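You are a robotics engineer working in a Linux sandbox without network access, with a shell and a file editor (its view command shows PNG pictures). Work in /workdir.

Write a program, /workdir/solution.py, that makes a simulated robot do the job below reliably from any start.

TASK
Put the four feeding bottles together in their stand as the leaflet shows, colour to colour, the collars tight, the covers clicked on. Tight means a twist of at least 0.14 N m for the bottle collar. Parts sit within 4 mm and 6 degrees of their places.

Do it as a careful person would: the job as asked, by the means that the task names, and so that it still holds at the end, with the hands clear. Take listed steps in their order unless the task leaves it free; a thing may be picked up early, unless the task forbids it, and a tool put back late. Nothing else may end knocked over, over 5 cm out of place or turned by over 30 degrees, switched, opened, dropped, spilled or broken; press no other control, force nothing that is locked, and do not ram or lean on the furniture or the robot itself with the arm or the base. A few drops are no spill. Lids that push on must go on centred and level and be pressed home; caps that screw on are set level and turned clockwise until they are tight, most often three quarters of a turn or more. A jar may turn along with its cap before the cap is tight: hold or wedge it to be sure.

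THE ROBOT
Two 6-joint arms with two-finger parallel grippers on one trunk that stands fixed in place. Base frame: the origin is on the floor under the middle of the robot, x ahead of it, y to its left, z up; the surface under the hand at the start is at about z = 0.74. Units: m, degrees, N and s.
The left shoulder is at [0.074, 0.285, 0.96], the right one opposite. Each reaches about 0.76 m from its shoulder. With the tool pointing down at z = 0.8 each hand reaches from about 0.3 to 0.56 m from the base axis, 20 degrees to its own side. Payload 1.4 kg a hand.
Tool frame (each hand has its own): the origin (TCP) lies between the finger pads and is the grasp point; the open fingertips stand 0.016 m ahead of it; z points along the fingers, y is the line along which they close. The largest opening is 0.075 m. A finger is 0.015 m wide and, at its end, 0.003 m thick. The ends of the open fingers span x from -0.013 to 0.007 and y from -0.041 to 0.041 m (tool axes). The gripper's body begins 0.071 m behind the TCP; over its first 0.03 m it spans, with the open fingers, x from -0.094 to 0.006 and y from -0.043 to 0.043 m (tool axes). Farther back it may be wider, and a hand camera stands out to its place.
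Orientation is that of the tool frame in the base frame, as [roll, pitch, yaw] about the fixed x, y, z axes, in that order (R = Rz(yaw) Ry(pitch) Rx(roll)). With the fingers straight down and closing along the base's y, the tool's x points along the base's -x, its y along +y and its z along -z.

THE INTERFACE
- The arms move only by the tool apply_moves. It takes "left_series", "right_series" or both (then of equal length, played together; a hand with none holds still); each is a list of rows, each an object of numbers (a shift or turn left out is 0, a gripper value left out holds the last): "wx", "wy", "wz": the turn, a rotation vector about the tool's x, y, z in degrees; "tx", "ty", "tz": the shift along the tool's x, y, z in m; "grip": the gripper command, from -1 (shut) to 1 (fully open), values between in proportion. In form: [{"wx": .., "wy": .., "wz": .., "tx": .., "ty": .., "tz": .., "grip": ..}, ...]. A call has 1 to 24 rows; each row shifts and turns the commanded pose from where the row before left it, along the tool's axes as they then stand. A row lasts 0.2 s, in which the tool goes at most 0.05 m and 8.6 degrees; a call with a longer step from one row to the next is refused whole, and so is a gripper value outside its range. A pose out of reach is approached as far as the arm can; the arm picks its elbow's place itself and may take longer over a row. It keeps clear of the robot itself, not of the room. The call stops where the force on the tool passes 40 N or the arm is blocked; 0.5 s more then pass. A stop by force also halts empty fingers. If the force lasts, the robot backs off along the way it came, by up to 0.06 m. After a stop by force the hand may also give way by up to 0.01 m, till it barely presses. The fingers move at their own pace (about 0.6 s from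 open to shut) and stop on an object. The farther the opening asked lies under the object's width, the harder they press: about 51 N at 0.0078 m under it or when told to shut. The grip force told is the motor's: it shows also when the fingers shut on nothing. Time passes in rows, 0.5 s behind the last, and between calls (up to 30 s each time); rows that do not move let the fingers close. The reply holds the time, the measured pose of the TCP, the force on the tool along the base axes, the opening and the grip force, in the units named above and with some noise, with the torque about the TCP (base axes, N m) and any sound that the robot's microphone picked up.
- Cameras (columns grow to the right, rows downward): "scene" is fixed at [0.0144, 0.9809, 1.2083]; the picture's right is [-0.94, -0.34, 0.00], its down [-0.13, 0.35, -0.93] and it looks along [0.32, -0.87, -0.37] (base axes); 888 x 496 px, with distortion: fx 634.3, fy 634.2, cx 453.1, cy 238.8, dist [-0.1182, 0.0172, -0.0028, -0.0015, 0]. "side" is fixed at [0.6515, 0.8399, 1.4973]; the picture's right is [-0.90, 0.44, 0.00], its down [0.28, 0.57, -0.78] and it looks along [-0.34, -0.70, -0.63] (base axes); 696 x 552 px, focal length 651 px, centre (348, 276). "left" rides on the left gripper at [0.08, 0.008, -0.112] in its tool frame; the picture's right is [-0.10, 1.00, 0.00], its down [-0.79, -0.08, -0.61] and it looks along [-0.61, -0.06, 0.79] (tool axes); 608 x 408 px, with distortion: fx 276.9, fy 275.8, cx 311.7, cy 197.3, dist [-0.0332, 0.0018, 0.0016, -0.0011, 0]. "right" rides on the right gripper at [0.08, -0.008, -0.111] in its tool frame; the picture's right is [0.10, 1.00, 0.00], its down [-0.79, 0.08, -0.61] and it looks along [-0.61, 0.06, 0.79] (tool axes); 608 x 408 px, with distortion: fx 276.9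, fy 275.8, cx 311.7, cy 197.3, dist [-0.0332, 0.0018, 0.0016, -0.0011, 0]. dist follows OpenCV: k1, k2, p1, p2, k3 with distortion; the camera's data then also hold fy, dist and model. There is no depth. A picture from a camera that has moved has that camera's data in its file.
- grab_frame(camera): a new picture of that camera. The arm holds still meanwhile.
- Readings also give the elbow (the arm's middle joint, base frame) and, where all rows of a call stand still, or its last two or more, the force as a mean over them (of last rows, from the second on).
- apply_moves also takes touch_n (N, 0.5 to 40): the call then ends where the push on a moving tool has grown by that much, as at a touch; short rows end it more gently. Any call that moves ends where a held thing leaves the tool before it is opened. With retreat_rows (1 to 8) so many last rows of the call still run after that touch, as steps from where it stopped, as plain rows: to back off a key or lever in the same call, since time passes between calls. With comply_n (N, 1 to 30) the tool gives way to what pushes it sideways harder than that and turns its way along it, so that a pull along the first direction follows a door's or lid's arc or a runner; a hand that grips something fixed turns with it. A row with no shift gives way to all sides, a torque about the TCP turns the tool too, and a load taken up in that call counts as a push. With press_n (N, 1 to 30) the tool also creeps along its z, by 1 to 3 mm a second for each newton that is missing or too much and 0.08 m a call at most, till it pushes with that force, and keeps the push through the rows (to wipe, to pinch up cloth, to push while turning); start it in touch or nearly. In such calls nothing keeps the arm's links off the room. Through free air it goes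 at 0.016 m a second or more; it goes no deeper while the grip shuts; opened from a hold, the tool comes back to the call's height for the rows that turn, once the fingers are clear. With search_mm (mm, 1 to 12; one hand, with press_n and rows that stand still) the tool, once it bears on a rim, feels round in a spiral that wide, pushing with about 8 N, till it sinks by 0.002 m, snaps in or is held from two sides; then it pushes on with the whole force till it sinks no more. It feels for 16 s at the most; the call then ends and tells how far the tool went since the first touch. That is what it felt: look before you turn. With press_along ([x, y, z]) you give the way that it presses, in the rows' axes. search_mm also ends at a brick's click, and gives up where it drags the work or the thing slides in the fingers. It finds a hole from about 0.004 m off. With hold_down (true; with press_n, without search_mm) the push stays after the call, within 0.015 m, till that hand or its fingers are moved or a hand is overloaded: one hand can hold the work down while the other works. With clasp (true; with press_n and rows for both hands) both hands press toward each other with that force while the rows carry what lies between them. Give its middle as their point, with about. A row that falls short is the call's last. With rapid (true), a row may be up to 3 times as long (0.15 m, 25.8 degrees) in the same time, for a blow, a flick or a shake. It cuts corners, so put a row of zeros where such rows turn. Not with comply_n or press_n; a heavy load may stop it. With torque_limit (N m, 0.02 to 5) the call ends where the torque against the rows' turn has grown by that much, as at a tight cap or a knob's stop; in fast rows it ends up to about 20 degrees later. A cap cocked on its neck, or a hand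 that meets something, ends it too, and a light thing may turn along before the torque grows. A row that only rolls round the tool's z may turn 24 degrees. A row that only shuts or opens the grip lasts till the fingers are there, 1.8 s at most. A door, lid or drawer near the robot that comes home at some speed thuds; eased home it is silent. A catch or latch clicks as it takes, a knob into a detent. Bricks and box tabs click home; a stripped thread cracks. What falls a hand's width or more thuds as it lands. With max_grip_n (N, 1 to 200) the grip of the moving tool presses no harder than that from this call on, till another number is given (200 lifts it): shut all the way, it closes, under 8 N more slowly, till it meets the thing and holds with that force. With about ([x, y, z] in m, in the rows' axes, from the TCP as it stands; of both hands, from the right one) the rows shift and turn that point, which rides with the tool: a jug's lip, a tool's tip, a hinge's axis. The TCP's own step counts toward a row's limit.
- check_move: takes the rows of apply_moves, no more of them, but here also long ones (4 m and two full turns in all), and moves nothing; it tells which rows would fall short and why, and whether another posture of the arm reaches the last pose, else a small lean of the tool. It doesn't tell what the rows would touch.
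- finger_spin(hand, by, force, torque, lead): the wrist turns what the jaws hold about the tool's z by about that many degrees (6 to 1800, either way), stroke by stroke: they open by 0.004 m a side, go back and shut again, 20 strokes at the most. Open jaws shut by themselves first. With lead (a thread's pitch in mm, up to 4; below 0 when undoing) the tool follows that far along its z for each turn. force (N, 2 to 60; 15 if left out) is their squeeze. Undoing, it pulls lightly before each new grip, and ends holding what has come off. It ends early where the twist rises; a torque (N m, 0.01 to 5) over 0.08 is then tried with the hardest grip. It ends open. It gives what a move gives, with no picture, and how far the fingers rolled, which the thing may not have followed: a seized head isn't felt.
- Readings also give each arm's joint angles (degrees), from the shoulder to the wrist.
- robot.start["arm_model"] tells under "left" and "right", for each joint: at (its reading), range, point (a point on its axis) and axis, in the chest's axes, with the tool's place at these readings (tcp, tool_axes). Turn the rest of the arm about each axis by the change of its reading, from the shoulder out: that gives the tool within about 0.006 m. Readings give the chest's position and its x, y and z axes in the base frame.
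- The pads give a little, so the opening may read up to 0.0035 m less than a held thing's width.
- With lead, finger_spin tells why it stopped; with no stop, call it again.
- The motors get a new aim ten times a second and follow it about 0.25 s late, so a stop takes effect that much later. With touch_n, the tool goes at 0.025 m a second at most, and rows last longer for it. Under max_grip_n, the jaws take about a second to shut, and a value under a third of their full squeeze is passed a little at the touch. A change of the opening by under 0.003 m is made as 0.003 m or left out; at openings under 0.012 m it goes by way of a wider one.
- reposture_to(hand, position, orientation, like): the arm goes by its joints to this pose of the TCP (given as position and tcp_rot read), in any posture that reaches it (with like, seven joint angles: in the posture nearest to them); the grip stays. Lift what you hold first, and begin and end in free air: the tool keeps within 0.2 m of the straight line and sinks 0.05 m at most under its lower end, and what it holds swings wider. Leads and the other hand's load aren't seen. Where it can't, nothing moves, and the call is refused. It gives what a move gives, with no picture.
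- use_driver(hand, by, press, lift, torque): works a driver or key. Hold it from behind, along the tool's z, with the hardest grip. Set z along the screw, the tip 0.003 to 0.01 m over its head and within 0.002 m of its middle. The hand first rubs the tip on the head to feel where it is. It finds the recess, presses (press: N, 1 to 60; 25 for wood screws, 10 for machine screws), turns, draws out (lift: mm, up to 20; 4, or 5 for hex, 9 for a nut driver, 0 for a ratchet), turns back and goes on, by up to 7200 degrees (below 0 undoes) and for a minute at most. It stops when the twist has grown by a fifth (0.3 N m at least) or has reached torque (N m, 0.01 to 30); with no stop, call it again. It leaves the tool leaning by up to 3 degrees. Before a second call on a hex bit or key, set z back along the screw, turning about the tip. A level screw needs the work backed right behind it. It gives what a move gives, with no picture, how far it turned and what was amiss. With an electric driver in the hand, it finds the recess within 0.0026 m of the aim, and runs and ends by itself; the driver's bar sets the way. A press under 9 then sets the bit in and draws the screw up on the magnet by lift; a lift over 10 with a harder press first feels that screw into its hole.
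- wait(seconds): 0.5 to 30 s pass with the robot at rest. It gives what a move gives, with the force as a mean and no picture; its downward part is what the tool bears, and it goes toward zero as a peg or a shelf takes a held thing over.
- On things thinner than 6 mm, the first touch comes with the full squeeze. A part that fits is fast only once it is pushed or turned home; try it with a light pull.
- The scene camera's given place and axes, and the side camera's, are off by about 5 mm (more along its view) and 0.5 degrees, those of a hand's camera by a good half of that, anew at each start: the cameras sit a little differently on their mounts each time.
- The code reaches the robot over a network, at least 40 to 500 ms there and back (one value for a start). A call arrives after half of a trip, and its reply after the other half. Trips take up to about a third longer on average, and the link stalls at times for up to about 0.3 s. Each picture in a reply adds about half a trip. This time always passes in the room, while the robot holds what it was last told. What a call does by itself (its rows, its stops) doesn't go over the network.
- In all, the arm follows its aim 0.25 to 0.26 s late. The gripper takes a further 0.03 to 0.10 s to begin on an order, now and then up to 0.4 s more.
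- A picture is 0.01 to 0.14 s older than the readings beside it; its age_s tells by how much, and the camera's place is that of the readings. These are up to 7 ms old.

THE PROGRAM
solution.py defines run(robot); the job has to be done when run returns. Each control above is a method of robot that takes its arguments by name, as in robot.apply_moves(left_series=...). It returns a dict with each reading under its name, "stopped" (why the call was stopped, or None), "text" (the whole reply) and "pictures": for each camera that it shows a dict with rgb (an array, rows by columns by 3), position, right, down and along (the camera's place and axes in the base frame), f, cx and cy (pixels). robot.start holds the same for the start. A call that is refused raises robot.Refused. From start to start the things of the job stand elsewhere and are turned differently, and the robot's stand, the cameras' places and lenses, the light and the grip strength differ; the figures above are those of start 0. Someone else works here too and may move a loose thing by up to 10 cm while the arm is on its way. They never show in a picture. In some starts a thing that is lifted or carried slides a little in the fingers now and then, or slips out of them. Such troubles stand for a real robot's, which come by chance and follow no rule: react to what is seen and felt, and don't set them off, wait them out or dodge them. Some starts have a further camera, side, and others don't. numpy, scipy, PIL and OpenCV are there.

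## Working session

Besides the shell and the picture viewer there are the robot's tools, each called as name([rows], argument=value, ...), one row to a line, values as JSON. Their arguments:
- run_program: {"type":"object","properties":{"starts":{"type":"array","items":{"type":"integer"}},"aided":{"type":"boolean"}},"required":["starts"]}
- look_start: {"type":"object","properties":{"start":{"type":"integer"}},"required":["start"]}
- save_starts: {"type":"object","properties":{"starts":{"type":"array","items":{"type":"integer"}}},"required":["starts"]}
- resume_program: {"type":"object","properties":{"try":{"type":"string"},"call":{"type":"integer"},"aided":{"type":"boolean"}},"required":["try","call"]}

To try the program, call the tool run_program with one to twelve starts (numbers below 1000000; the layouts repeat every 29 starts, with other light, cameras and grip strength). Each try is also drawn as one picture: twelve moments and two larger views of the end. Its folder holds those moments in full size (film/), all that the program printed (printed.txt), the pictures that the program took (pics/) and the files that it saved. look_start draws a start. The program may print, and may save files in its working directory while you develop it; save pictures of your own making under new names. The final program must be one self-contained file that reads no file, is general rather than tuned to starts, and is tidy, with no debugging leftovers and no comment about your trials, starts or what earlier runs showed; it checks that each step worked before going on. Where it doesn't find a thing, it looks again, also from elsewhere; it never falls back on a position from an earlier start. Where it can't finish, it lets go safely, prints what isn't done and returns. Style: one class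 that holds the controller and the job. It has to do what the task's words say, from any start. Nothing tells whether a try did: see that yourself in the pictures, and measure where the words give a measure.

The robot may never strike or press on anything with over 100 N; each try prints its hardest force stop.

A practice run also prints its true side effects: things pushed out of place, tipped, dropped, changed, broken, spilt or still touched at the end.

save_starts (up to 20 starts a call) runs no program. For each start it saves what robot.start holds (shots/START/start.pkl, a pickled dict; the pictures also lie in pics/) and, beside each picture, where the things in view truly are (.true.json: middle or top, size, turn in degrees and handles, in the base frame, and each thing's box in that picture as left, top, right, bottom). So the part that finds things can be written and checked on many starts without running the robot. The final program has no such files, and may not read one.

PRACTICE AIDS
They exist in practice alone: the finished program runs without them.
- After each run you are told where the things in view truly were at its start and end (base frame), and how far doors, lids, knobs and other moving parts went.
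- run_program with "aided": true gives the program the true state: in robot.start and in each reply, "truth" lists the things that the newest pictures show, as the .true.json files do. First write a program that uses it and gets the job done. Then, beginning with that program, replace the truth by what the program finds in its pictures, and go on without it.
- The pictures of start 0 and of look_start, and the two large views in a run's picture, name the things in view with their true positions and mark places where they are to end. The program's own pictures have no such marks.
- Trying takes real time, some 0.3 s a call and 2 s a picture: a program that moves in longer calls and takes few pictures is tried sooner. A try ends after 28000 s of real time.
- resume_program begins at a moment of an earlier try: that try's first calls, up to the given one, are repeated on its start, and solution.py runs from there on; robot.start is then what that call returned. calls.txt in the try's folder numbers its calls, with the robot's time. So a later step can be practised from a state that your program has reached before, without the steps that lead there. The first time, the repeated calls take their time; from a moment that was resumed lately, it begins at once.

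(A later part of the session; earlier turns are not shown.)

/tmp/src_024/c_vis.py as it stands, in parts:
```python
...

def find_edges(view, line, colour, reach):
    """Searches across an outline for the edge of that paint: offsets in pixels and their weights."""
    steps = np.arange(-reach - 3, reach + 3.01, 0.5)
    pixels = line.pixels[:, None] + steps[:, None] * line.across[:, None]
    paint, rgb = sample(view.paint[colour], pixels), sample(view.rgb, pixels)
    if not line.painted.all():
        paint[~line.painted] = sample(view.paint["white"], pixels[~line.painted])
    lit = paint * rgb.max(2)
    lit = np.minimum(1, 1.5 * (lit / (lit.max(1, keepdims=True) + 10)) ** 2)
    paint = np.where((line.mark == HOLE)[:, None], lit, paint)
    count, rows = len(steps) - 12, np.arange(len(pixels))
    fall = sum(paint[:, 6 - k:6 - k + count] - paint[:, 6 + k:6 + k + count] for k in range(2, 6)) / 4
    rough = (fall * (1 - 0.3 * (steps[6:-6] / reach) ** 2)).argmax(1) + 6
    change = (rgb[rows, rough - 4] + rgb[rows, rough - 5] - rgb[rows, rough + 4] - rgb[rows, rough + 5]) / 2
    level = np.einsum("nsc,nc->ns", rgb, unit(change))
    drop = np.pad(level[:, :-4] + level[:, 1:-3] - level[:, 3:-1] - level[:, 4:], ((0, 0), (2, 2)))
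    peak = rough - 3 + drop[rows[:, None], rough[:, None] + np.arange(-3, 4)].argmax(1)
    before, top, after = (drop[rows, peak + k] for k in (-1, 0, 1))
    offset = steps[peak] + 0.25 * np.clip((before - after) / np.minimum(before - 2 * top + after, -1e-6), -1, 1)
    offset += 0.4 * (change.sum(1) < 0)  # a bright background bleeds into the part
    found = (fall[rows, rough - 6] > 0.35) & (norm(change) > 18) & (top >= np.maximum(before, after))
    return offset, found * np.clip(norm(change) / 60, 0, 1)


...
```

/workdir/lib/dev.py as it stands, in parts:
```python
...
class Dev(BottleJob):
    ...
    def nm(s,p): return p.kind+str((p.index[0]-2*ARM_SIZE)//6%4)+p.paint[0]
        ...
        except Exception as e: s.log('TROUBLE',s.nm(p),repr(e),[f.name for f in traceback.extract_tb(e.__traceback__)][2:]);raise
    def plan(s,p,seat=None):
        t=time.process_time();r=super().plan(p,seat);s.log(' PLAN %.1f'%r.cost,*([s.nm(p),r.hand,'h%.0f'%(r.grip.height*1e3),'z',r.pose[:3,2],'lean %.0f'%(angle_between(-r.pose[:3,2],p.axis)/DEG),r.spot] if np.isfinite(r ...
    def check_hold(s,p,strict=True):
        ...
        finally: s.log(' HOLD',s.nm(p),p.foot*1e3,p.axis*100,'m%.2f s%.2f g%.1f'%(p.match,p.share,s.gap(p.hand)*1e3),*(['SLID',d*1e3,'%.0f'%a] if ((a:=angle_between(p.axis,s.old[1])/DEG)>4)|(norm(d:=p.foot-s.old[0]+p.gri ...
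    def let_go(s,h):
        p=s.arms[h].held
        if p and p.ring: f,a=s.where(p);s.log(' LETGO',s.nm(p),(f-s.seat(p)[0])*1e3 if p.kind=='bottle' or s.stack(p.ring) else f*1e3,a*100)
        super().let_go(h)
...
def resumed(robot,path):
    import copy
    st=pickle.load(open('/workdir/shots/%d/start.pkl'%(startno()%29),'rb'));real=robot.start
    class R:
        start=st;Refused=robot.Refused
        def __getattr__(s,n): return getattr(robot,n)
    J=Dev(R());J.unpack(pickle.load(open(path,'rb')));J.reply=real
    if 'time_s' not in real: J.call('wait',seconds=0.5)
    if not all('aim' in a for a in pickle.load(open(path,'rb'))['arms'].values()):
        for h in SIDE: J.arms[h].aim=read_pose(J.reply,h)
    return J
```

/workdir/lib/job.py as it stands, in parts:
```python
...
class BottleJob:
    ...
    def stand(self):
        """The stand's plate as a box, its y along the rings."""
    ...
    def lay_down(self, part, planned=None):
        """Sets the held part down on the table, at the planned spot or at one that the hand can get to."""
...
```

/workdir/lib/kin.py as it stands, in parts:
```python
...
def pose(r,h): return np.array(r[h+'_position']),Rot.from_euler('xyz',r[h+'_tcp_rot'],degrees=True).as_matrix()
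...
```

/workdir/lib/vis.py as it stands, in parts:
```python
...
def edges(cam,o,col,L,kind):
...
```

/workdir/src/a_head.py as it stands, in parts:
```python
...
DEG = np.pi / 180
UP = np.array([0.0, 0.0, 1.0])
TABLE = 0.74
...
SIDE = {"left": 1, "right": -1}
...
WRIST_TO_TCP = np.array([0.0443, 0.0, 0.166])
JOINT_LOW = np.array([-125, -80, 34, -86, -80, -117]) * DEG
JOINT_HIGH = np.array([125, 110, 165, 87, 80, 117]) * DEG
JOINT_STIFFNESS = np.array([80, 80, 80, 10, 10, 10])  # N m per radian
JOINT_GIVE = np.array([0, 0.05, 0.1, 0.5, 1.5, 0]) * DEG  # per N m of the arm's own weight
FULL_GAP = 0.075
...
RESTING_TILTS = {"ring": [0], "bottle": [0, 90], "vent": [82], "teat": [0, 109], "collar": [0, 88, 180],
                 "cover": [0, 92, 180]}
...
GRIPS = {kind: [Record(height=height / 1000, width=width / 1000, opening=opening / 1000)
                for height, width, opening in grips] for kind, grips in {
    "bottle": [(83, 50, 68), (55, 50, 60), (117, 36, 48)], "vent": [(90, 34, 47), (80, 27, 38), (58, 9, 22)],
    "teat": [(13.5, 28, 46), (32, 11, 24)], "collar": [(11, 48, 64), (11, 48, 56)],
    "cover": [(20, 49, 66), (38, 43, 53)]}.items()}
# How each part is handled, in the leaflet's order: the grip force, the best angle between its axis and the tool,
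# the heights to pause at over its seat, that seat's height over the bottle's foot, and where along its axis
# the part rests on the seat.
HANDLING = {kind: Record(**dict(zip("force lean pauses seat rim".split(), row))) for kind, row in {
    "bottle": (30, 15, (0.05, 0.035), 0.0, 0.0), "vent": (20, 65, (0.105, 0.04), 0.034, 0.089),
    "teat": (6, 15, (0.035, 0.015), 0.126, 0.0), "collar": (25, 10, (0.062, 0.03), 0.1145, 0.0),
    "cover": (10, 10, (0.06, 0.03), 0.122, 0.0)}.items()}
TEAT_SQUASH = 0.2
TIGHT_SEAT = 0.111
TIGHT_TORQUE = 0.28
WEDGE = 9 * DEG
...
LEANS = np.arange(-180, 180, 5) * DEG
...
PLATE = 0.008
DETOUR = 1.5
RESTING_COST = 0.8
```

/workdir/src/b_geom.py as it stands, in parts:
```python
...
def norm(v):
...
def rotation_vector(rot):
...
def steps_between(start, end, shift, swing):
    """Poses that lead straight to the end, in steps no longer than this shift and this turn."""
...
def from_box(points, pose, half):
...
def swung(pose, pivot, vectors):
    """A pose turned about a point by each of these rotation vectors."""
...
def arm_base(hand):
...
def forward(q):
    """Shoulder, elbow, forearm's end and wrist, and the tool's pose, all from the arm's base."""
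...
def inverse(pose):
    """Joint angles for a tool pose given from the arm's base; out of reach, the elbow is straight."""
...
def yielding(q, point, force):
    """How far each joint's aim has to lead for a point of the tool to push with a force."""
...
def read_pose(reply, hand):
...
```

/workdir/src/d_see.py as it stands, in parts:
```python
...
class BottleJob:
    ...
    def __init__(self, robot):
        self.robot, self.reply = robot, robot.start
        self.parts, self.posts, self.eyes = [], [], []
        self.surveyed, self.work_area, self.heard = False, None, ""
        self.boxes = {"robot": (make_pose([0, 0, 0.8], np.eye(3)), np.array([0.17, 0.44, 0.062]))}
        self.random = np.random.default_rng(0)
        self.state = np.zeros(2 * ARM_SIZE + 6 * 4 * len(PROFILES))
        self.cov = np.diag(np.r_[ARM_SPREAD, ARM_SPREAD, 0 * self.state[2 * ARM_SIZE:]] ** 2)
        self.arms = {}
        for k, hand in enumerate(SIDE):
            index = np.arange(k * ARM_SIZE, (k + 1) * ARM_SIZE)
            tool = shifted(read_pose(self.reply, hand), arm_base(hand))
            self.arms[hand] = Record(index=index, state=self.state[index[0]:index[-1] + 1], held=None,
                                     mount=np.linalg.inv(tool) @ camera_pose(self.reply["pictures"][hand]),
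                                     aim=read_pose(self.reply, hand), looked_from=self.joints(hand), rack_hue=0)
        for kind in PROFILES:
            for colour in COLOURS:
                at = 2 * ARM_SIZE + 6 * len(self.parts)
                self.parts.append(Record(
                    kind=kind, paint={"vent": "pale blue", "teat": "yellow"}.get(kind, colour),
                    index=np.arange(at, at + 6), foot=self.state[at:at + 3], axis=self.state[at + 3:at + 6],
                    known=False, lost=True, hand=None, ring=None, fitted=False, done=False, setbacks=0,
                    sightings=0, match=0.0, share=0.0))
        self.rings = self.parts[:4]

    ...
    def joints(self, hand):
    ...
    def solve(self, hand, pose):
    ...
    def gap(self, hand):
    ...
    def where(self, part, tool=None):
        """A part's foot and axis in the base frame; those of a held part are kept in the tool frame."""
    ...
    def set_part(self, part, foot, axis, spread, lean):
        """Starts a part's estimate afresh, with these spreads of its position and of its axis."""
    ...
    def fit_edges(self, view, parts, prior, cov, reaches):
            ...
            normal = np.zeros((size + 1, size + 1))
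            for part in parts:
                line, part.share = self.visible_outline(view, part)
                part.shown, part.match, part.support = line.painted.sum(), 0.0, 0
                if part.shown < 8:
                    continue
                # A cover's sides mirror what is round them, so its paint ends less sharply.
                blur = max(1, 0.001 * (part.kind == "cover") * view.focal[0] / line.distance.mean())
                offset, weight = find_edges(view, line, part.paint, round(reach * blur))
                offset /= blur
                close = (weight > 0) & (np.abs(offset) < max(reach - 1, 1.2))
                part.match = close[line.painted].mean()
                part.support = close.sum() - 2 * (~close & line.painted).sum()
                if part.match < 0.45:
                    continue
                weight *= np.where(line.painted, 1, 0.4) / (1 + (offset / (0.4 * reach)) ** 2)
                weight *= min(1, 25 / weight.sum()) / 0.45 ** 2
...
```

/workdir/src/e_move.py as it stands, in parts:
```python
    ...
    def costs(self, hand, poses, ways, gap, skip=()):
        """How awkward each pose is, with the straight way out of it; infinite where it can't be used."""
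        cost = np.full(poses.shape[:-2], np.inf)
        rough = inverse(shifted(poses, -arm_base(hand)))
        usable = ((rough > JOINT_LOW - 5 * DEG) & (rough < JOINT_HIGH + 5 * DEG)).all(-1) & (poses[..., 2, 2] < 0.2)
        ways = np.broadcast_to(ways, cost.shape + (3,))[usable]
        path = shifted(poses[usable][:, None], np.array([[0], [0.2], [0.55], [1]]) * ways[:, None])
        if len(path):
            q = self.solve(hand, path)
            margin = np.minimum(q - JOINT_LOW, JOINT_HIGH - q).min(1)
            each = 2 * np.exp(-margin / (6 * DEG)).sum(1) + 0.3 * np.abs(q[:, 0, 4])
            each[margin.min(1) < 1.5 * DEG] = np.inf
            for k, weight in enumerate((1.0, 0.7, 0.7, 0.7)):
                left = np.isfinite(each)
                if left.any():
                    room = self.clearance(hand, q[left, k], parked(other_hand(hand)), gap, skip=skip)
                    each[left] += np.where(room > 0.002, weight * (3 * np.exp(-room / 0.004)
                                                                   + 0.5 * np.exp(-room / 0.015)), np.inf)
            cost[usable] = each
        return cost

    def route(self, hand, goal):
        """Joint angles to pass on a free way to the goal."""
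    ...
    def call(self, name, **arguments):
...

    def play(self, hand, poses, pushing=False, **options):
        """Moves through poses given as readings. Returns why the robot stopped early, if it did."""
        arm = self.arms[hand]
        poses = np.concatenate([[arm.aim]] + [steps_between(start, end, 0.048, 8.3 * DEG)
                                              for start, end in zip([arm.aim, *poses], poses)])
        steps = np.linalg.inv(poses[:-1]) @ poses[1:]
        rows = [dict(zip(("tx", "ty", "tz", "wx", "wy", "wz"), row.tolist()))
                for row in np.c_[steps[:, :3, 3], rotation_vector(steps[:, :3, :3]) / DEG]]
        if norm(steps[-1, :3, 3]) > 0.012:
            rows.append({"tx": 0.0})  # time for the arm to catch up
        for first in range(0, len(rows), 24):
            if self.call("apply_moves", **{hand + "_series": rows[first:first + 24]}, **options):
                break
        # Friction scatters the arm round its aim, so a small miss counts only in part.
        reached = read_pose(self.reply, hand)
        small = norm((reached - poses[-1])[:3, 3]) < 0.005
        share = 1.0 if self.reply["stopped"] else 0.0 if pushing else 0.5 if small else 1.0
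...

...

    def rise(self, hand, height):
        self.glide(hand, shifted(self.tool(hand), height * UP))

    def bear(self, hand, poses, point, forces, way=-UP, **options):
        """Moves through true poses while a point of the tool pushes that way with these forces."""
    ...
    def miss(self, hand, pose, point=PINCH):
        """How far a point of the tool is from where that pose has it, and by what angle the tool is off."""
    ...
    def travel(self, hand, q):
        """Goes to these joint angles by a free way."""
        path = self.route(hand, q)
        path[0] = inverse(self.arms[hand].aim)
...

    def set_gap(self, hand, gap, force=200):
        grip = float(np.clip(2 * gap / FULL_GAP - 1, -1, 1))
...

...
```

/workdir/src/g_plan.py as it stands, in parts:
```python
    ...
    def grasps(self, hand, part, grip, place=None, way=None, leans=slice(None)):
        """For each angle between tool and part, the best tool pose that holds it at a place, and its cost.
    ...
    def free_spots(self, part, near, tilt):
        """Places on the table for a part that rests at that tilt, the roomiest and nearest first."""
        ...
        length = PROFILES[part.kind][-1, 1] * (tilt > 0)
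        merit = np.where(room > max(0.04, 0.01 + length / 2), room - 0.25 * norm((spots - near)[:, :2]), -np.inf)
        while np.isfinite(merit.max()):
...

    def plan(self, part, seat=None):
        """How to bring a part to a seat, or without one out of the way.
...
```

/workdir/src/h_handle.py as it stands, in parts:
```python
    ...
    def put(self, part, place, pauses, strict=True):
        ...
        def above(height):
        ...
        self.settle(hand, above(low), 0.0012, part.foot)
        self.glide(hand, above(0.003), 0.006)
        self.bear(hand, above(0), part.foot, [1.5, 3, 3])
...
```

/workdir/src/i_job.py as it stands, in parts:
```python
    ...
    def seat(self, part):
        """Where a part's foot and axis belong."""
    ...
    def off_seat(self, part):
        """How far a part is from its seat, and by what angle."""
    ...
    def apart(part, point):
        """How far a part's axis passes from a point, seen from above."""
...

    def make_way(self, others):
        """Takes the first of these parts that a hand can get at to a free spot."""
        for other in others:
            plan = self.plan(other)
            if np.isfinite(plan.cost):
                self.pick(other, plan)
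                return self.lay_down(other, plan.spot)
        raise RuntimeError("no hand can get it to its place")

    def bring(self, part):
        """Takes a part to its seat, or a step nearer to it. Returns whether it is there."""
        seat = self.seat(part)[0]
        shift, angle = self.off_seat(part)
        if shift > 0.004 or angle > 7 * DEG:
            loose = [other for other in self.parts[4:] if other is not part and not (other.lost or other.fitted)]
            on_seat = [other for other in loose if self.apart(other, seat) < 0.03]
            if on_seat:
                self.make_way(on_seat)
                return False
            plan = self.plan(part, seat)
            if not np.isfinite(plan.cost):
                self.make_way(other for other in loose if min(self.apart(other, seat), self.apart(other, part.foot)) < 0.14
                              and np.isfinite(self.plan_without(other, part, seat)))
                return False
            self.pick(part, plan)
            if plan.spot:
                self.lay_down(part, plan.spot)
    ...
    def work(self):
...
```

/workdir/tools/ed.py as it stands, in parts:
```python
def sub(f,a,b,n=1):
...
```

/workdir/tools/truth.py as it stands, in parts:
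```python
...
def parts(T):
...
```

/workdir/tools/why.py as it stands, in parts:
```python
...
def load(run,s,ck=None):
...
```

```bash
cd /workdir; cat tools/ed.py tools/dry.py tools/why.py tools/ev.py; grep -n "self.go(\|self.play(\|\.aim\b" src/*.py; ls runs | tr '\n' ' '
```

```text
def sub(f,a,b,n=1):
    f='/workdir/'+f; s=open(f).read(); assert a in s,(f,a); open(f,'w').write(s.replace(a,b) if n==0 else s.replace(a,b,n))
"""dry.py run starts : plans every part from the survey's checkpoint"""
import sys;sys.path.insert(0,'/workdir/lib');sys.path.insert(0,'/workdir/tools')
from dev import *
from multiprocessing import Pool
os.chdir('/tmp')
def one(s):
    class Rb: start=pickle.load(open('/workdir/shots/%d/start.pkl'%(s%29),'rb'))
    J=Dev(Rb());J.keep=0;J.log=lambda *a:None
    f=sorted(glob.glob(f'/workdir/runs/{sys.argv[1]}_start{s}/ck_*.pkl'),key=os.path.getmtime)[0]
    J.unpack(pickle.load(open(f,'rb')));J.surveyed=True
    feet=np.array([p.foot for p in J.parts if p.known]);J.work_area=feet.min(0)+.04,feet.max(0)
    J.share_out();out=[];t=time.process_time()
    while p:=J.next_part():
        if p.lost: p.setbacks=99;out.append(J.nm(p)+':LOST');continue
        seat=J.seat(p)[0];r=J.plan(p,seat);o='%s:%.1f'%(p.kind[:3],r.cost)
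        if r.cost<np.inf and r.spot:
            J.set_part(p,*r.spot,.001,.01);r2=J.plan(p,seat);o+='(h%.0f>%.1f%s)'%(r.grip.height*1e3,r2.cost,'!'*(r2.cost==np.inf or r2.spot is not None))
        J.set_part(p,seat,UP,.001,.01);p.fitted=p.done=True
        if p.kind=='collar':
            pose=J.stand()[0];inward=pose[:3,1]*np.sign(pose[:3,1]@(pose[:3,3]-p.ring.foot))
            for a in ((11,[0*inward],210*DEG),(15,[4*inward,-4*inward],70*DEG)):
                try: k=J.choose_stroke(p,*a);o+='[%s%.1f/%.0f]'%(k.hand[0],k.cost,k.angle/DEG)
                except RuntimeError: o+='[NONE]'
        out.append(o)
    return '%d cpu %.0f '%(s,time.process_time()-t)+' '.join(out)
for r in Pool(2).imap(one,list(map(int,sys.argv[2:]))): print(r,flush=True)
"""why.py run start name : why a part can't be picked (after the earlier kinds are fitted)"""
import sys;sys.path.insert(0,'/workdir/lib');sys.path.insert(0,'/workdir/tools')
from dev import *
os.chdir('/tmp')
def load(run,s,ck=None):
    class Rb: start=pickle.load(open('/workdir/shots/%d/start.pkl'%(s%29),'rb'))
    J=Dev(Rb());J.keep=0;J.log=lambda *a:None
    f=f'/workdir/runs/{run}_start{s}/ck_{ck}.pkl' if ck else sorted(glob.glob(f'/workdir/runs/{run}_start{s}/ck_*.pkl'),key=os.path.getmtime)[0]
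    J.unpack(pickle.load(open(f,'rb')));J.surveyed=True
    if J.work_area is None: feet=np.array([p.foot for p in J.parts if p.known]);J.work_area=feet.min(0)+.04,feet.max(0)
    if J.parts[4].ring is None: J.share_out()
    return J
def limiter(J,hand,q,gap,skip=()):
    c,r=J.balls(hand,q[None],gap);c=c[0];R={'table':c[:,2]-TABLE+.003}
    for n,(kind,foot,axis) in [(J.nm(p),(p.kind,p.foot,p.axis)) for p in J.parts if p.known and not any(p is o for o in skip)]+[('post%d'%i,p) for i,p in enumerate(J.posts)]:
        o=c-foot;al=o@axis;out=norm(o-al[:,None]*axis)
        R[n]=np.min([outside_by(np.stack([out-ra,np.maximum(s-al,al-e)],-1)) for ra,s,e in HULLS[kind]],0)
    for n,b in {**J.boxes,'stand':J.stand()}.items(): R[n]=from_box(c,*b)
    n=min(R,key=lambda n:(R[n]-r).min());return n,(R[n]-r).argmin()
def why(J,hand,poses,ways,gap,skip=()):
    P=poses.reshape(-1,4,4);W=np.broadcast_to(ways,poses.shape[:-2]+(3,)).reshape(-1,3);ok=P[:,2,2]<.2;P=P[ok];W=W[ok]
    q=J.solve(hand,shifted(P[:,None],np.array([[0],[.2],[.55],[1]])*W[:,None]));m=np.minimum(q-JOINT_LOW,JOINT_HIGH-q)
    m0=m[:,0].min(1);mm=m.min((1,2));i=mm.argmax()
    o='  %s at-grip ok %d, with way %d (best margin %.0f joint %d)'%(hand,(m0>1.5*DEG).sum(),(mm>1.5*DEG).sum(),mm[i]/DEG,m[i].min(0).argmin())
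    ok=mm>1.5*DEG
    if ok.any():
        room=np.array([J.clearance(hand,q[ok,k],parked(other_hand(hand)),gap,skip=skip) for k in range(4)]);i=room.min(0).argmax();k=room[:,i].argmin()
        o+=' best room %.1f at stage %d %s z %s'%(room[k,i]*1e3,k,limiter(J,hand,q[ok][i,k],gap,skip),P[ok][i,:3,2])
    print(o)
def whypart(J,p):
    print(J.nm(p),p.foot*1e3,p.axis,'ring',p.ring.foot*1e3)
    for g in GRIPS[p.kind]:
        print(' grip',g.height);poses=poses_round(p.foot+g.height*p.axis,p.axis,LEANS,PINCH)
        for h in SIDE: why(J,h,poses,-STANDOFF*poses[...,:3,2],g.opening)
    g=GRIPS[p.kind][0];print(' fit');poses=poses_round(J.seat(p)[0]+g.height*UP,UP,LEANS,PINCH)
    for h in SIDE: why(J,h,poses,HANDLING[p.kind].pauses[0]*UP,g.opening,[p])
if __name__=='__main__':
    J=load(sys.argv[1],int(sys.argv[2]))
    while p:=J.next_part():
        if p.lost: p.setbacks=99;continue
        seat=J.seat(p)[0]
        if J.plan(p,seat).cost==np.inf: whypart(J,p)
        J.set_part(p,seat,UP,.001,.01);p.fitted=p.done=True
"""ev.py run_start:frame:name ... : the picture, its paint and the edge search for a part, from the saved job state"""
import sys;sys.path.insert(0,'/workdir/tools')
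from edges import *
def at(run,k):
    s=int(run.split('start')[1])
    class Rb: start=pickle.load(open(f'/workdir/shots/{s%29}/start.pkl','rb'))
    J=Dev(Rb());J.keep=0;J.log=print;d=pickle.load(open(f'/workdir/runs/{run}/d/{k:03d}.pkl','rb'));J.unpack(d['job']);J.reply=d['r']
    return J,d
if __name__=='__main__':
    ims=[]
    for a in sys.argv[1:]:
        run,k,name=a.split(':');J,d=at(run,int(k));v=J.open_view(d['cam'],d['pic']);J.track(v);p=[p for p in J.parts if J.nm(p).startswith(name)][0]
        print(a,p.foot*1e3,p.axis,'m%.2f s%.2f'%(p.match,p.share),'rack hue',J.arms[d['cam']].rack_hue);ims+=edge_im(J,v,p,int(os.environ.get('K',3)),int(os.environ.get('H',70)))
    cv2.imwrite('/workdir/v/a.jpg',mont(ims,4))
src/d_see.py:106:        self.aim(view)
src/d_see.py:193:                    self.aim(view)
src/d_see.py:228:            self.aim(view)
src/e_move.py:121:        poses = np.concatenate([[arm.aim]] + [steps_between(start, end, 0.048, 8.3 * DEG)
src/e_move.py:122:                                              for start, end in zip([arm.aim, *poses], poses)])
src/e_move.py:135:        arm.aim = between(poses[-1], reached, share)
src/e_move.py:139:        if self.play(hand, poses, **options):
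src/e_move.py:144:        self.go(hand, steps_between(self.arms[hand].aim, forward(self.solve(hand, pose))[1], step, 6 * DEG))
src/e_move.py:152:        return self.play(hand, forward(q + yielding(q, point, np.c_[forces] * way))[1], pushing=True, **options)
src/e_move.py:172:        path[0] = inverse(self.arms[hand].aim)
src/e_move.py:183:            self.go(hand, poses)
src/f_survey.py:39:                self.aim(view)
src/i_job.py:74:        self.go(hand, forward(self.solve(hand, swung(start, centre, -np.c_[np.linspace(angle, 0, 24)] * UP)))[1])
003_start0 004_start0 004_start3 004_start8 005_start0 006_start0 006_start1 006_start2 006_start3 006_start4 006_start5 006_start6 006_start7 006_start8 006_start9 007_start0 008_start0 009_start0 010_start0 011_start0 012_start0 013_start0 014_start0 015_start0 016_start0 017_start0 018_start0 019_start0 020_start0 021_start0 022_start0 023_start0 023_start1 023_start12 023_start22 023_start25 023_start26 023_start5 023_start6 023_start7 023_start8 024_start0 024_start22 025_start10 025_start11 025_start13 025_start14 025_start15 025_start16 025_start17 025_start18 025_start2 025_start3 025_start4 025_start9 026_start11 026_start17 026_start4 
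```

```bash
cd /workdir; cat > /tmp/e.py <<'E'
import sys;sys.path.insert(0,'/workdir/tools')
from ed import sub
import re
s=open('/workdir/src/e_move.py').read()
a=s.index('    def play(self');b=s.index('    def rise(self')
s=s[:a]+'''    def play(self, hand, path, leads=None, **options):
        """Moves through joint readings, aiming ahead by friction's lag and by the leads that a push needs.

        Returns why the robot stopped early, if it did.
        """
        arm = self.arms[hand]
        aims = [arm.aim]
        for q, lead in zip(path, np.zeros(len(path)) if leads is None else leads):
            full = np.sign(q - arm.q) * JOINT_LAG
            arm.q, arm.lag = q, full + (arm.lag - full) * np.exp(-np.abs(q - arm.q) / (0.2 * DEG))
            aims.extend(steps_between(aims[-1], forward(q + arm.lag + lead)[1], 0.049, 8.5 * DEG))
        arm.aim, steps = aims[-1], np.linalg.inv(aims[:-1]) @ aims[1:]
        rows = [dict(zip(("tx", "ty", "tz", "wx", "wy", "wz"), row.tolist()))
                for row in np.c_[steps[:, :3, 3], rotation_vector(steps[:, :3, :3]) / DEG]]
        if norm(steps[-1, :3, 3]) > 0.012:
            rows.append({"tx": 0.0})  # time for the arm to catch up
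        for first in range(0, len(rows), 24):
            if stopped := self.call("apply_moves", **{hand + "_series": rows[first:first + 24]}, **options):
                break
        if stopped or leads is None:  # most of a miss is put down to friction, the rest to the aim
            lag = np.clip(arm.lag + 0.75 * (arm.q - self.joints(hand)), -1.5 * JOINT_LAG, 1.5 * JOINT_LAG)
            arm.q, arm.lag = self.joints(hand), lag * (not stopped)
            arm.aim = forward(arm.q + arm.lag)[1]
        return stopped

    def go(self, hand, path):
        if stopped := self.play(hand, path):
            raise RuntimeError(f"the {hand} arm was stopped: {stopped}")

    def glide(self, hand, pose, step=0.025):
        """Moves straight to a true pose."""
        start, end = forward(np.array([self.arms[hand].q, self.solve(hand, pose)]))[1]
        self.go(hand, inverse(steps_between(start, end, step, 6 * DEG)))

'''+s[b:]
s=s.replace('''        return self.play(hand, forward(q + yielding(q, point, np.c_[forces] * way))[1], pushing=True, **options)''','''        return self.play(hand, q, yielding(q, point, np.c_[forces] * way), **options)''')
a=s.index('        path = self.route(hand, q)');b=s.index('    def set_gap(')
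s=s[:a]+'''        corners, path = self.route(hand, q), []
        for start, goal in zip(corners, corners[1:]):
            fine = np.linspace(start, goal, 200)
            poses = forward(fine)[1]
            steps = np.linalg.inv(poses[:-1]) @ poses[1:]
            rows = np.cumsum(np.maximum(norm(steps[:, :3, 3]) / 0.042,
                                        norm(rotation_vector(steps[:, :3, :3])) / (7.5 * DEG)))
            if rows[-1] > 0.01:
                count = int(rows[-1]) + 1
                path.extend(fine[1:][np.searchsorted(rows, np.arange(1, count + 1) / count * rows[-1] - 1e-9)])
        if path:
            self.go(hand, path)

'''+s[b:]
open('/workdir/src/e_move.py','w').write(s)
sub('src/a_head.py','JOINT_GIVE =','JOINT_LAG = np.array([0.14, 0.33, 0.33, 0.28, 0.19, 0.18]) * DEG  # how far friction holds a joint behind its aim\nJOINT_GIVE =')
sub('src/d_see.py','''                                     aim=read_pose(self.reply, hand), looked_from=self.joints(hand), rack_hue=0)''','''                                     aim=read_pose(self.reply, hand), q=self.joints(hand), lag=np.zeros(6),
                                     looked_from=self.joints(hand), rack_hue=0)''')
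sub('src/i_job.py','''        self.go(hand, forward(self.solve(hand, swung(start, centre, -np.c_[np.linspace(angle, 0, 24)] * UP)))[1])''','''        back = np.linspace(angle, 0, 2 + int(abs(angle) / (7.5 * DEG)))
        self.go(hand, self.solve(hand, swung(start, centre, -np.c_[back] * UP)))''')
s=open('/workdir/src/h_handle.py').read()
a=s.index('        self.glide(hand, above(0.003), 0.006)');b=s.index('    def let_go(')
s=s[:a]+'''        self.glide(hand, above(0.6 * low), 0.008)
        short = self.feel_down(part, above, HANDLING[part.kind].press * strict)
        if self.gap(hand) < 0.003:
            raise RuntimeError("it has slipped out of the fingers")
        if strict and part.kind == "teat":  # it goes over the vent's knob only as it gets round again
            for _ in range(2):
                self.set_gap(hand, self.gap(hand) + 0.0033, HANDLING["teat"].force)
                short = self.feel_down(part, above, HANDLING["teat"].press)
        if strict and short > (0.02 if part.kind == "vent" else 0.008):
            raise RuntimeError("it does not go down on its place")
        self.let_go(hand)

    def feel_down(self, part, above, press):
        """Lowers the held part till it stays put under that push. Returns how high over its place it is."""
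        def height():
            return -self.miss(part.hand, above(0), part.foot)[0][2]

        force = 0
        for _ in range(14):
            before = height()
            self.bear(part.hand, above(before - 0.005), part.foot, [force])
            stuck = before - height() < 0.0018
            if height() < -0.003 or stuck and force >= press:
                break
            force = force + 1.5 if stuck else max(force - 1.5, 0)
        self.bear(part.hand, above(height()), part.foot, [force / 2, 0])
        return height()

'''+s[b:]
open('/workdir/src/h_handle.py','w').write(s)
sub('src/a_head.py','''# How each part is handled, in the leaflet's order: the grip force, the best angle between its axis and the tool,
# the heights to pause at over its seat, that seat's height over the bottle's foot, and where along its axis
# the part rests on the seat.
HANDLING = {kind: Record(**dict(zip("force lean pauses seat rim".split(), row))) for kind, row in {
    "bottle": (30, 15, (0.05, 0.035), 0.0, 0.0), "vent": (20, 65, (0.105, 0.04), 0.034, 0.089),
    "teat": (6, 15, (0.035, 0.015), 0.126, 0.0), "collar": (25, 10, (0.062, 0.03), 0.1145, 0.0),
    "cover": (10, 10, (0.06, 0.03), 0.122, 0.0)}.items()}''','''# How each part is handled, in the leaflet's order: the grip force, the best angle between its axis and the tool,
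# the heights to pause at over its seat, the push to set it down with, that seat's height over the bottle's foot,
# and where along its axis the part rests on the seat.
HANDLING = {kind: Record(**dict(zip("force lean pauses press seat rim".split(), row))) for kind, row in {
    "bottle": (30, 15, (0.05, 0.035), 1.5, 0.0, 0.0), "vent": (20, 65, (0.105, 0.04), 0, 0.034, 0.089),
    "teat": (6, 15, (0.035, 0.015), 0, 0.126, 0.0), "collar": (25, 10, (0.062, 0.03), 4.5, 0.1145, 0.0),
    "cover": (10, 10, (0.06, 0.03), 3, 0.122, 0.0)}.items()}''')
sub('src/a_head.py','"teat": [(13.5, 28, 46)','"teat": [(15, 28, 46)')
sub('src/a_head.py','TIGHT_TORQUE = 0.28','TIGHT_TORQUE = 0.25')
sub('lib/dev.py',"        for h in SIDE: J.arms[h].aim=read_pose(J.reply,h)","        for h in SIDE: J.arms[h].aim=read_pose(J.reply,h)\n    if not all('lag' in a for a in pickle.load(open(path,'rb'))['arms'].values()):\n        for h in SIDE: J.arms[h].q=inverse(J.arms[h].aim)")
E
python /tmp/e.py; tools/build.sh; cat tools/edges.py; grep -n "TROUBLE" runs/025_start1[08]/log.txt | cut -c1-170; grep -B3 "does not show" runs/025_start1[08]/log.txt | grep -E "look|HOLD" | cut -c1-170
```

```text
"""helpers: replay a run up to a frame; draw the edge search for a part"""
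import sys;sys.path.insert(0,'/workdir/lib');sys.path.insert(0,'/workdir/tools')
from dev import *
from mont import mont
os.chdir('/tmp')
def edge_im(J,v,p,k=5,half=60):
    line,sh=J.visible_outline(v,p);off,w=find_edges(v,line,p.paint,2);close=(w>0)&(np.abs(off)<1.2)
    c=project(v,J.middle(v,p)).astype(int);x0,y0=np.clip(c-half,0,v.size-2*half);out=[]
    for src in (np.clip(v.rgb,0,255).astype(np.uint8)[...,::-1],cv2.cvtColor((v.paint[p.paint]*255).astype(np.uint8),8)):
        im=cv2.resize(src[y0:y0+2*half,x0:x0+2*half],None,fx=k,fy=k,interpolation=cv2.INTER_CUBIC)
        for u,ww,cl,pa in zip(line.pixels,w,close,line.painted):
            cv2.circle(im,tuple(np.round((u-[x0,y0]+.5)*k-.5).astype(int)),3 if pa else 1,(0,255,0) if cl else (0,160,255) if ww>0 else (0,0,255),-1)
        out.append(im)
    return out
def frames(run,s,last):
    class Rb: start=pickle.load(open(f'/workdir/shots/{s%29}/start.pkl','rb'))
    J=Dev(Rb());J.keep=0
    for k,f in enumerate(sorted(glob.glob(f'/workdir/runs/{run}_start{s}/d/*.pkl'))[:last+1]):
        d=pickle.load(open(f,'rb'));J.reply=d['r'];v=J.open_view(d['cam'],d['pic']);J.track(v);J.discover(v);yield k,J,v
runs/025_start10/log.txt:114:TROUBLE vent3p RuntimeError('it does not show in the fingers') ['bring', 'put', 'check_hold', 'check_hold']
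runs/025_start10/log.txt:151:TROUBLE vent3p RuntimeError('it does not show in the fingers') ['bring', 'put', 'check_hold', 'check_hold']
runs/025_start10/log.txt:192:TROUBLE vent3p RuntimeError('it does not show in the fingers') ['bring', 'put', 'check_hold', 'check_hold']
runs/025_start10/log.txt:231:TROUBLE vent3p RuntimeError('it does not show in the fingers') ['bring', 'put', 'check_hold', 'check_hold']
runs/025_start10/log.txt:322:TROUBLE collar0p RuntimeError('it is not where it was') ['bring', 'pick']
runs/025_start18/log.txt:100:TROUBLE vent2p RuntimeError('it does not show in the fingers') ['bring', 'put', 'check_hold', 'check_hold']
runs/025_start18/log.txt:153:TROUBLE vent2p RuntimeError('it does not show in the fingers') ['bring', 'put', 'check_hold', 'check_hold']
runs/025_start18/log.txt:191:TROUBLE vent2p RuntimeError('it does not show in the fingers') ['bring', 'put', 'check_hold', 'check_hold']
runs/025_start18/log.txt:237:TROUBLE vent2p RuntimeError('it does not show in the fingers') ['bring', 'put', 'check_hold', 'check_hold']
runs/025_start18/log.txt:277:TROUBLE vent2p RuntimeError('it does not show in the fingers') ['bring', 'put', 'check_hold', 'check_hold']
runs/025_start18/log.txt:295:TROUBLE vent2p RuntimeError('no hand can get it to its place') ['bring', 'make_way']
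runs/025_start18/log.txt:305:TROUBLE vent2p RuntimeError('no hand can get it to its place') ['bring', 'make_way']
runs/025_start18/log.txt:315:TROUBLE vent2p RuntimeError('no hand can get it to its place') ['bring', 'make_way']
runs/025_start18/log.txt:324:TROUBLE vent2p RuntimeError('no hand can get it to its place') ['bring', 'make_way']
runs/025_start10/log.txt-  look 39 #100 left ring96 venp100 venp44 teay84 covp93 covy97
runs/025_start10/log.txt- HOLD vent3p [79.09 -0.43 54.07] [-87.98   0.77 -47.53] m0.45 s0.69 g31.9
runs/025_start10/log.txt-  look 47 #127 left venp30
runs/025_start10/log.txt- HOLD vent3p [87.96  0.46 30.12] [-97.16  -0.18 -23.65] m0.30 s0.63 g31.9
runs/025_start10/log.txt-  look 55 #158 left venp27
runs/025_start10/log.txt- HOLD vent3p [88.02  0.04 29.14] [-97.21   0.36 -23.46] m0.27 s0.63 g32.0
runs/025_start10/log.txt-  look 63 #187 left venp28
runs/025_start10/log.txt- HOLD vent3p [88.71  0.26 30.1 ] [-97.19   0.12 -23.52] m0.29 s0.62 g31.9
runs/025_start18/log.txt-  look 33 #86 right venp40
runs/025_start18/log.txt- HOLD vent2p [88.4   0.22 31.28] [-97.07  -0.29 -24.04] m0.40 s0.62 g32.0
runs/025_start18/log.txt-  look 41 #129 right venp43
runs/025_start18/log.txt- HOLD vent2p [89.47 -1.08 22.85] [-98.7    1.08 -16.05] m0.43 s0.62 g32.0
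runs/025_start18/log.txt-  look 49 #157 right venp38
runs/025_start18/log.txt- HOLD vent2p [89.73  1.57 22.82] [-98.97  -2.05 -14.14] m0.39 s0.61 g32.0
runs/025_start18/log.txt-  look 58 #192 right venp36
runs/025_start18/log.txt- HOLD vent2p [88.86 -0.09 22.36] [-98.77  -0.3  -15.64] m0.36 s0.61 g31.8
runs/025_start18/log.txt-  look 66 #222 right venp37
runs/025_start18/log.txt- HOLD vent2p [88.56  0.84 23.33] [-98.86  -1.36 -14.97] m0.38 s0.61 g31.8
```

```bash
cd /workdir; cat > /tmp/e.py <<'E'
import sys;sys.path.insert(0,'/workdir/tools')
from ed import sub
sub('src/c_vis.py','''def find_edges(view, line, colour, reach):
    """Searches across an outline for the edge of that paint: offsets in pixels and their weights."""''','''def find_edges(view, line, colour, reach, lenient=False):
    """Searches across an outline for the edge of that paint: offsets in pixels and their weights.

    Lenient, it also takes an edge against another shade of the same paint.
    """''')
sub('src/c_vis.py','''    fall = sum(paint[:, 6 - k:6 - k + count] - paint[:, 6 + k:6 + k + count] for k in range(2, 6)) / 4
''','''
    def beside(values, side):
        return sum(values[:, 6 + side * k:6 + side * k + count] for k in range(2, 6)) / 4

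    fall = beside(paint, -1) - beside(paint, 1)
    if lenient:
        contrast = norm(beside(rgb, -1) - beside(rgb, 1))
        fall = np.maximum(fall, beside(paint, -1) * 0.8 * contrast / (contrast + 25))
''')
sub('src/d_see.py','find_edges(view, line, part.paint, round(reach * blur))','find_edges(view, line, part.paint, round(reach * blur), bool(part.hand))')
sub('tools/edges.py','find_edges(v,line,p.paint,2)','find_edges(v,line,p.paint,2,bool(p.hand))')
E
python /tmp/e.py; tools/build.sh; H=100 K=2 python tools/ev.py 025_start10:39:vent3 025_start10:47:vent3 025_start18:33:vent2 025_start18:58:vent2
```

```text
025_start10:39:vent3 [78.55 -0.67 54.88] [-0.89  0.01 -0.46] m0.94 s0.72 rack hue 186.00626
025_start10:47:vent3 [87.93  0.51 30.28] [-0.97 -0.   -0.24] m0.84 s0.63 rack hue 186.00626
025_start18:33:vent2 [89.47  0.07 29.94] [-0.97 -0.   -0.24] m0.94 s0.61 rack hue 182.39609
025_start18:58:vent2 [89.11 -0.04 21.98] [-0.99 -0.   -0.16] m0.83 s0.60 rack hue 182.39609
```

View /workdir/v/a.jpg

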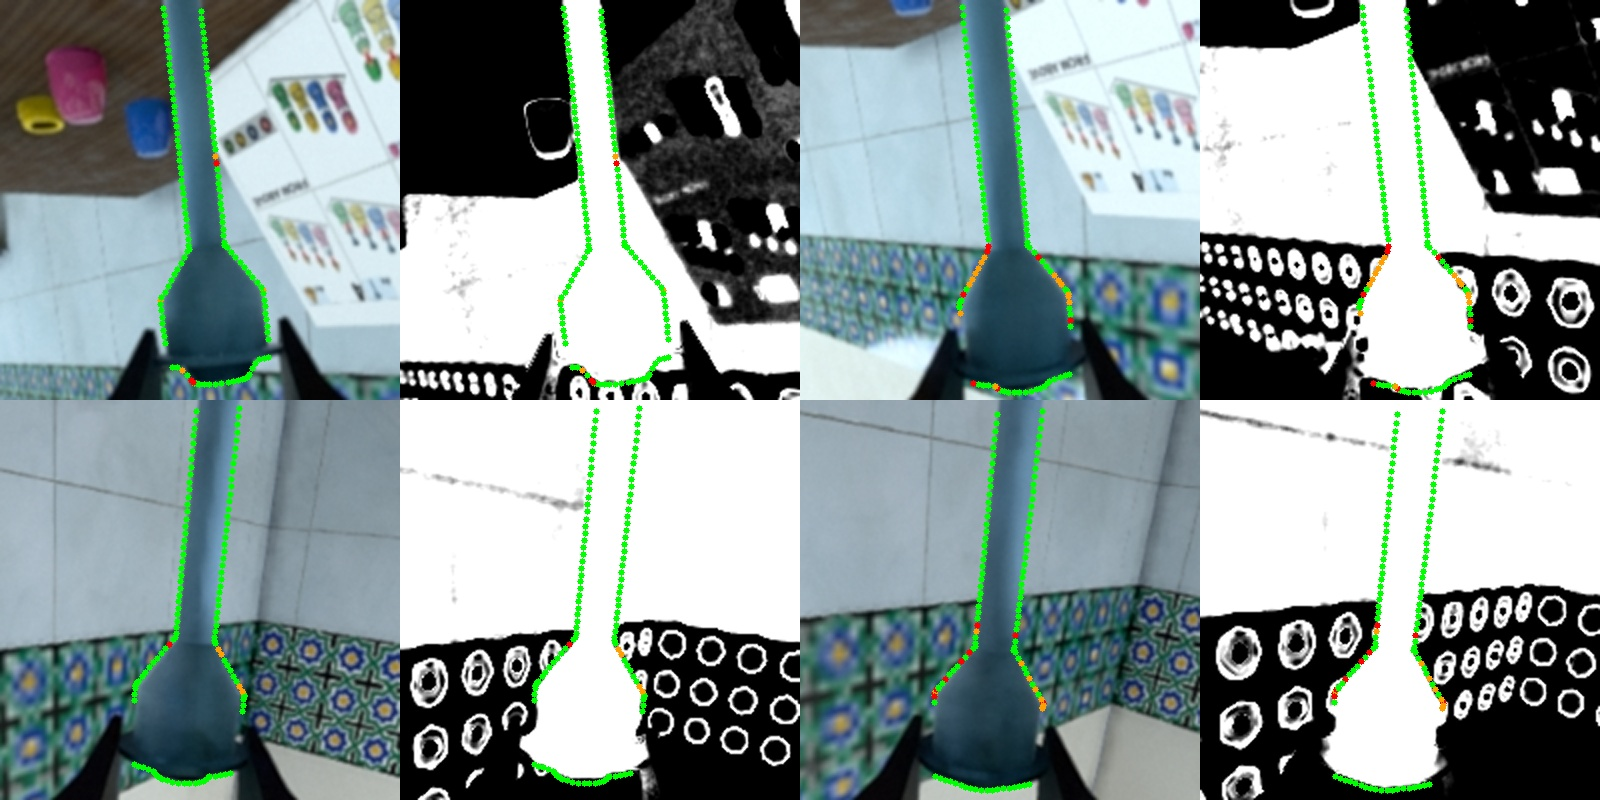

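```bash
cd /workdir; cat > /tmp/e.py <<'E'
import sys;sys.path.insert(0,'/workdir/tools')
from ed import sub
s=open('/workdir/src/g_plan.py').read()
a=s.index('    def plan(self')
s=s[:a]+'''    def plan(self, part, aside=False):
        """How to bring a part to its seat, or only aside to a spot from which it can be brought there.

        Gives the cost, the hand, the grip, the pose to pick it in, and a spot if it is to be set down first.
        """
        how, usual, best = HANDLING[part.kind], GRIPS[part.kind][0], Record(cost=np.inf)
        awkward = ((LEANS / DEG - how.lean) / 50) ** 2
        awkward = np.minimum(awkward, 0.5 + awkward[::-1])
        seat = part.ring.foot + (PLATE + how.seat) * UP, UP
        fits = {hand: self.grasps(hand, part, usual, seat, how.pauses[0] * UP)[1] + awkward for hand in SIDE}
        if aside and min(cost.min() for cost in fits.values()) > TIGHT_SPOT:  # its seat is not free yet
            fits = {hand: awkward for hand in SIDE}
        picks = [(hand, grip, *self.grasps(hand, part, grip)) for hand in SIDE for grip in GRIPS[part.kind]]

        def consider(hand, grip, poses, total, spot):
            if total.min() < best.cost:
                vars(best).update(cost=total.min(), hand=hand, grip=grip, pose=poses[total.argmin()], spot=spot)

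        for hand, grip, poses, cost in picks:
            if grip is usual and not aside:
                consider(hand, grip, poses, cost + fits[hand], None)
        giver, _, _, cost = min(picks, key=lambda pick: pick[3].min())
        taker = min(fits, key=lambda hand: fits[hand].min())
        enough = cost.min() + fits[taker].min() + DETOUR + 3 * RESTING_COST
        near = np.array([0.38, 0.12 * (SIDE[taker] + SIDE[giver]), TABLE])
        for tilt in RESTING_TILTS[part.kind][:2 if part.axis[2] < -0.4 else 1]:
            for tried, spot in enumerate(self.free_spots(part, near, tilt)):
                if best.cost <= enough + tried / 20 or tried > 80:
                    break
                onward = min((self.grasps(hand, part, usual, spot, leans=np.isfinite(cost))[1] + cost).min()
                             for hand, cost in fits.items())
                for hand, grip, poses, cost in picks:
                    total = cost + DETOUR + onward + (grip is not usual)
                    if total.min() < best.cost:
                        total += self.grasps(hand, part, grip, spot, 0.03 * UP, np.isfinite(cost))[1]
                        consider(hand, grip, poses, total, spot)
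        return best

    def pick_cost(self, part):
        return min(self.grasps(hand, part, grip)[1].min() for hand in SIDE for grip in GRIPS[part.kind])

    def in_the_way(self, other, part, cost):
        """Whether a part could be brought to its seat much more easily without another one."""
        if min(self.apart(other, part.ring.foot), self.apart(other, part.foot)) > 0.14:
            return False
        other.known = False
        easier = self.plan(part).cost < cost - TIGHT_SPOT / 2
        other.known = True
        return easier

    def walled_in(self, part):
        """Whether a loose part would be much harder to take with the stand full."""
        if from_box(part.foot, *self.stand()) > 0.15:
            return False
        posts, now = self.posts, self.pick_cost(part)
        self.posts = posts + [(kind, ring.foot + (PLATE + HANDLING[kind].seat) * UP, UP)
                              for ring in self.rings for kind in ("bottle", "cover")]
        later = self.pick_cost(part)
        self.posts = posts
        return now < TIGHT_SPOT and later > now + 4
'''
s=s.replace('''        merit = np.where(room > max(0.04, 0.01 + length / 2), room - 0.25 * norm((spots - near)[:, :2]), -np.inf)''',
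'''        reach = np.minimum(*(norm((spots - arm_base(hand))[:, :2]) for hand in SIDE))
        merit = np.where(room > max(0.04, 0.01 + length / 2),
                         room - 0.25 * norm((spots - near)[:, :2]) - np.maximum(reach - 0.5, 0), -np.inf)''')
open('/workdir/src/g_plan.py','w').write(s)
sub('src/a_head.py','RESTING_COST = 0.8','RESTING_COST = 0.8\nTIGHT_SPOT = 20  # the cost of a pose in which the hand may brush something')
sub('src/e_move.py','''                    each[left] += np.where(room > 0.002, weight * (3 * np.exp(-room / 0.004)
                                                                   + 0.5 * np.exp(-room / 0.015)), np.inf)''','''                    each[left] += weight * (3 * np.exp(-room / 0.004) + 0.5 * np.exp(-room / 0.015))
                    each[left] += np.select([room > 0.002, room > -0.003], [0, TIGHT_SPOT], np.inf)''')
sub('src/a_head.py','(80, 27, 38), (58, 9, 22)]','(80, 27, 38), (58, 9, 22), (36, 9, 22)]')
sub('src/a_head.py','[-125, -80, 34,','[-125, -80, 26,')
s=open('/workdir/src/i_job.py').read()
a=s.index('    def make_way(');b=s.index('            self.pick(part, plan)\n            if plan.spot')
s=s[:a]+'''    def make_way(self, others):
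        """Takes the first of these parts that a hand can get at to a free spot. Returns whether there was one."""
        for other in others:
            plan = self.plan(other, aside=True)
            if np.isfinite(plan.cost):
                self.pick(other, plan)
                self.lay_down(other, plan.spot)
                return True
        return False

    def bring(self, part):
        """Takes a part to its seat, or a step nearer to it. Returns whether it is there."""
        shift, angle = self.off_seat(part)
        if shift > 0.004 or angle > 7 * DEG:
            loose = [other for other in self.parts[4:] if other is not part and not (other.lost or other.fitted)]
            if self.make_way(other for other in loose if self.apart(other, part.ring.foot) < 0.03 or (
                    part.kind == "bottle" != other.kind and not part.setbacks // 3 and self.walled_in(other))):
                return False
            plan = self.plan(part)
            if plan.cost > TIGHT_SPOT and self.make_way(
                    other for other in loose if self.in_the_way(other, part, plan.cost)):
                return False
            if not np.isfinite(plan.cost):
                raise RuntimeError("no hand can get it to its place")
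'''+s[b:]
open('/workdir/src/i_job.py','w').write(s)
sub('lib/dev.py','def plan(s,p,seat=None):\n        t=time.process_time();r=super().plan(p,seat)','def plan(s,p,aside=False):\n        t=time.process_time();r=super().plan(p,aside)')
E
python /tmp/e.py; tools/build.sh; cat > tools/dry.py <<'E'
"""dry.py run_start ... : plays the whole job from the survey's checkpoint, with moves left out"""
import sys;sys.path.insert(0,'/workdir/lib');sys.path.insert(0,'/workdir/tools')
from dev import *
from why import load
from multiprocessing import Pool
import io,contextlib
os.chdir('/tmp')
def dry(a,stop=None):
    J=load(a.split('_')[0],int(a.split('start')[1]));out=[];t=time.process_time();J.save=lambda n:None
    for p in J.parts:
        if p.lost: p.setbacks=99;out.append(J.nm(p)+':LOST')
    def pick(p,r):
        if stop and r.cost>TIGHT_SPOT: stop(J,p)
        out.append('%s:%.0f'%(p.kind[:3],r.cost)+('(h%.0f)>'%(r.grip.height*1e3) if r.spot else '')+'!!'*int(r.cost>TIGHT_SPOT))
    def lay(p,spot): J.set_part(p,*spot,.001,.01)
    def put(p,place,pauses): J.set_part(p,*place(),.001,.01)
    def screw(c,k,a): out.append('[%s%.0f/%.0f]'%(k.hand[0],k.cost,k.angle/DEG)+'!!'*int(k.cost>TIGHT_SPOT));return True
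    def recover():
        out.append('**FAIL**');J.cur.setbacks=99
        if stop: stop(J,J.cur)
    adv=J.advance
    def advance(p): J.cur=p;adv(p)
    J.advance=advance;J.pick=pick;J.lay_down=lay;J.put=put;J.screw=screw;J.recover=recover
    J.rise=J.look=J.verify=J.park=J.set_gap=J.travel=J.settle=J.glide=lambda *a,**k:None
    def bear(*a,**k): J.heard='snap'
    J.bear=bear;J.search=lambda p:True
    f=io.StringIO()
    with contextlib.redirect_stdout(f if not stop else sys.stdout): J.work()
    return '%s cpu %.0f '%(a,time.process_time()-t)+' '.join(out)+' '+f.getvalue().replace('\n',' ')
if __name__=='__main__':
    for r in Pool(2).imap(dry,sys.argv[1:]): print(r,flush=True)
E
time python tools/dry.py $(cd runs; ls -d 023_* 025_*)
```

```text
023_start0 cpu 41 bottle1b:LOST bot:1 bot:2 bot:2 ven:5 ven:6(h90)> ven:4 ven:7(h90)> ven:4 tea:2 tea:2 tea:2 col:2 [r7/160] [r6/70] col:3 [l6/210] [l6/70] col:3 [l7/140] [l6/70] cov:3 cov:3 cov:2 
023_start1 cpu 56 vent3p:LOST ven:5(h90)> ven:5(h90)> bot:2 bot:2 bot:2 bot:2 ven:4 ven:4 ven:4 tea:2 tea:2 tea:3 col:3 [r6/180] [r6/70] col:3 [l6/200] [l6/70] col:3 [r5/210] [r5/70] cov:2 cov:2 cov:2 multiprocessing.pool.RemoteTraceback: 
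"""
Traceback (most recent call last):
  File "/workdir/lib/job.py", line 1683, in work
    self.advance(part)
    ~~~~~~~~~~~~^^^^^^
  File "/workdir/tools/dry.py", line 22, in advance
    def advance(p): J.cur=p;adv(p)
                            ~~~^^^
  File "/workdir/lib/dev.py", line 40, in advance
    try: super().advance(p)
         ~~~~~~~~~~~~~~~^^^
  File "/workdir/lib/job.py", line 1655, in advance
    self.click(part)
    ~~~~~~~~~~^^^^^^
  File "/workdir/lib/job.py", line 1535, in click
    raise RuntimeError("no hand can press it")
RuntimeError: no hand can press it

During handling of the above exception, another exception occurred:

Traceback (most recent call last):
  File "/workdir/tools/dry.py", line 28, in dry
    with contextlib.redirect_stdout(f if not stop else sys.stdout): J.work()
                                                                    ~~~~~~^^
  File "/workdir/lib/job.py", line 1684, in work
    except (RuntimeError, self.robot.Refused) as trouble:
                          ^^^^^^^^^^^^^^^^^^
  File "/workdir/lib/dev.py", line 7, in __getattr__
    if name=='Refused': return s.r.Refused
                               ^^^^^^^^^^^
AttributeError: 'Rb' object has no attribute 'Refused'
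"""

The above exception was the direct cause of the following exception:

Traceback (most recent call last):
  File "/workdir/tools/dry.py", line 31, in <module>
    for r in Pool(2).imap(dry,sys.argv[1:]): print(r,flush=True)
             ~~~~~~~~~~~~^^^^^^^^^^^^^^^^^^
AttributeError: 'Rb' object has no attribute 'Refused'

real	1m31.423s
user	2m52.352s
sys	0m7.664s
```

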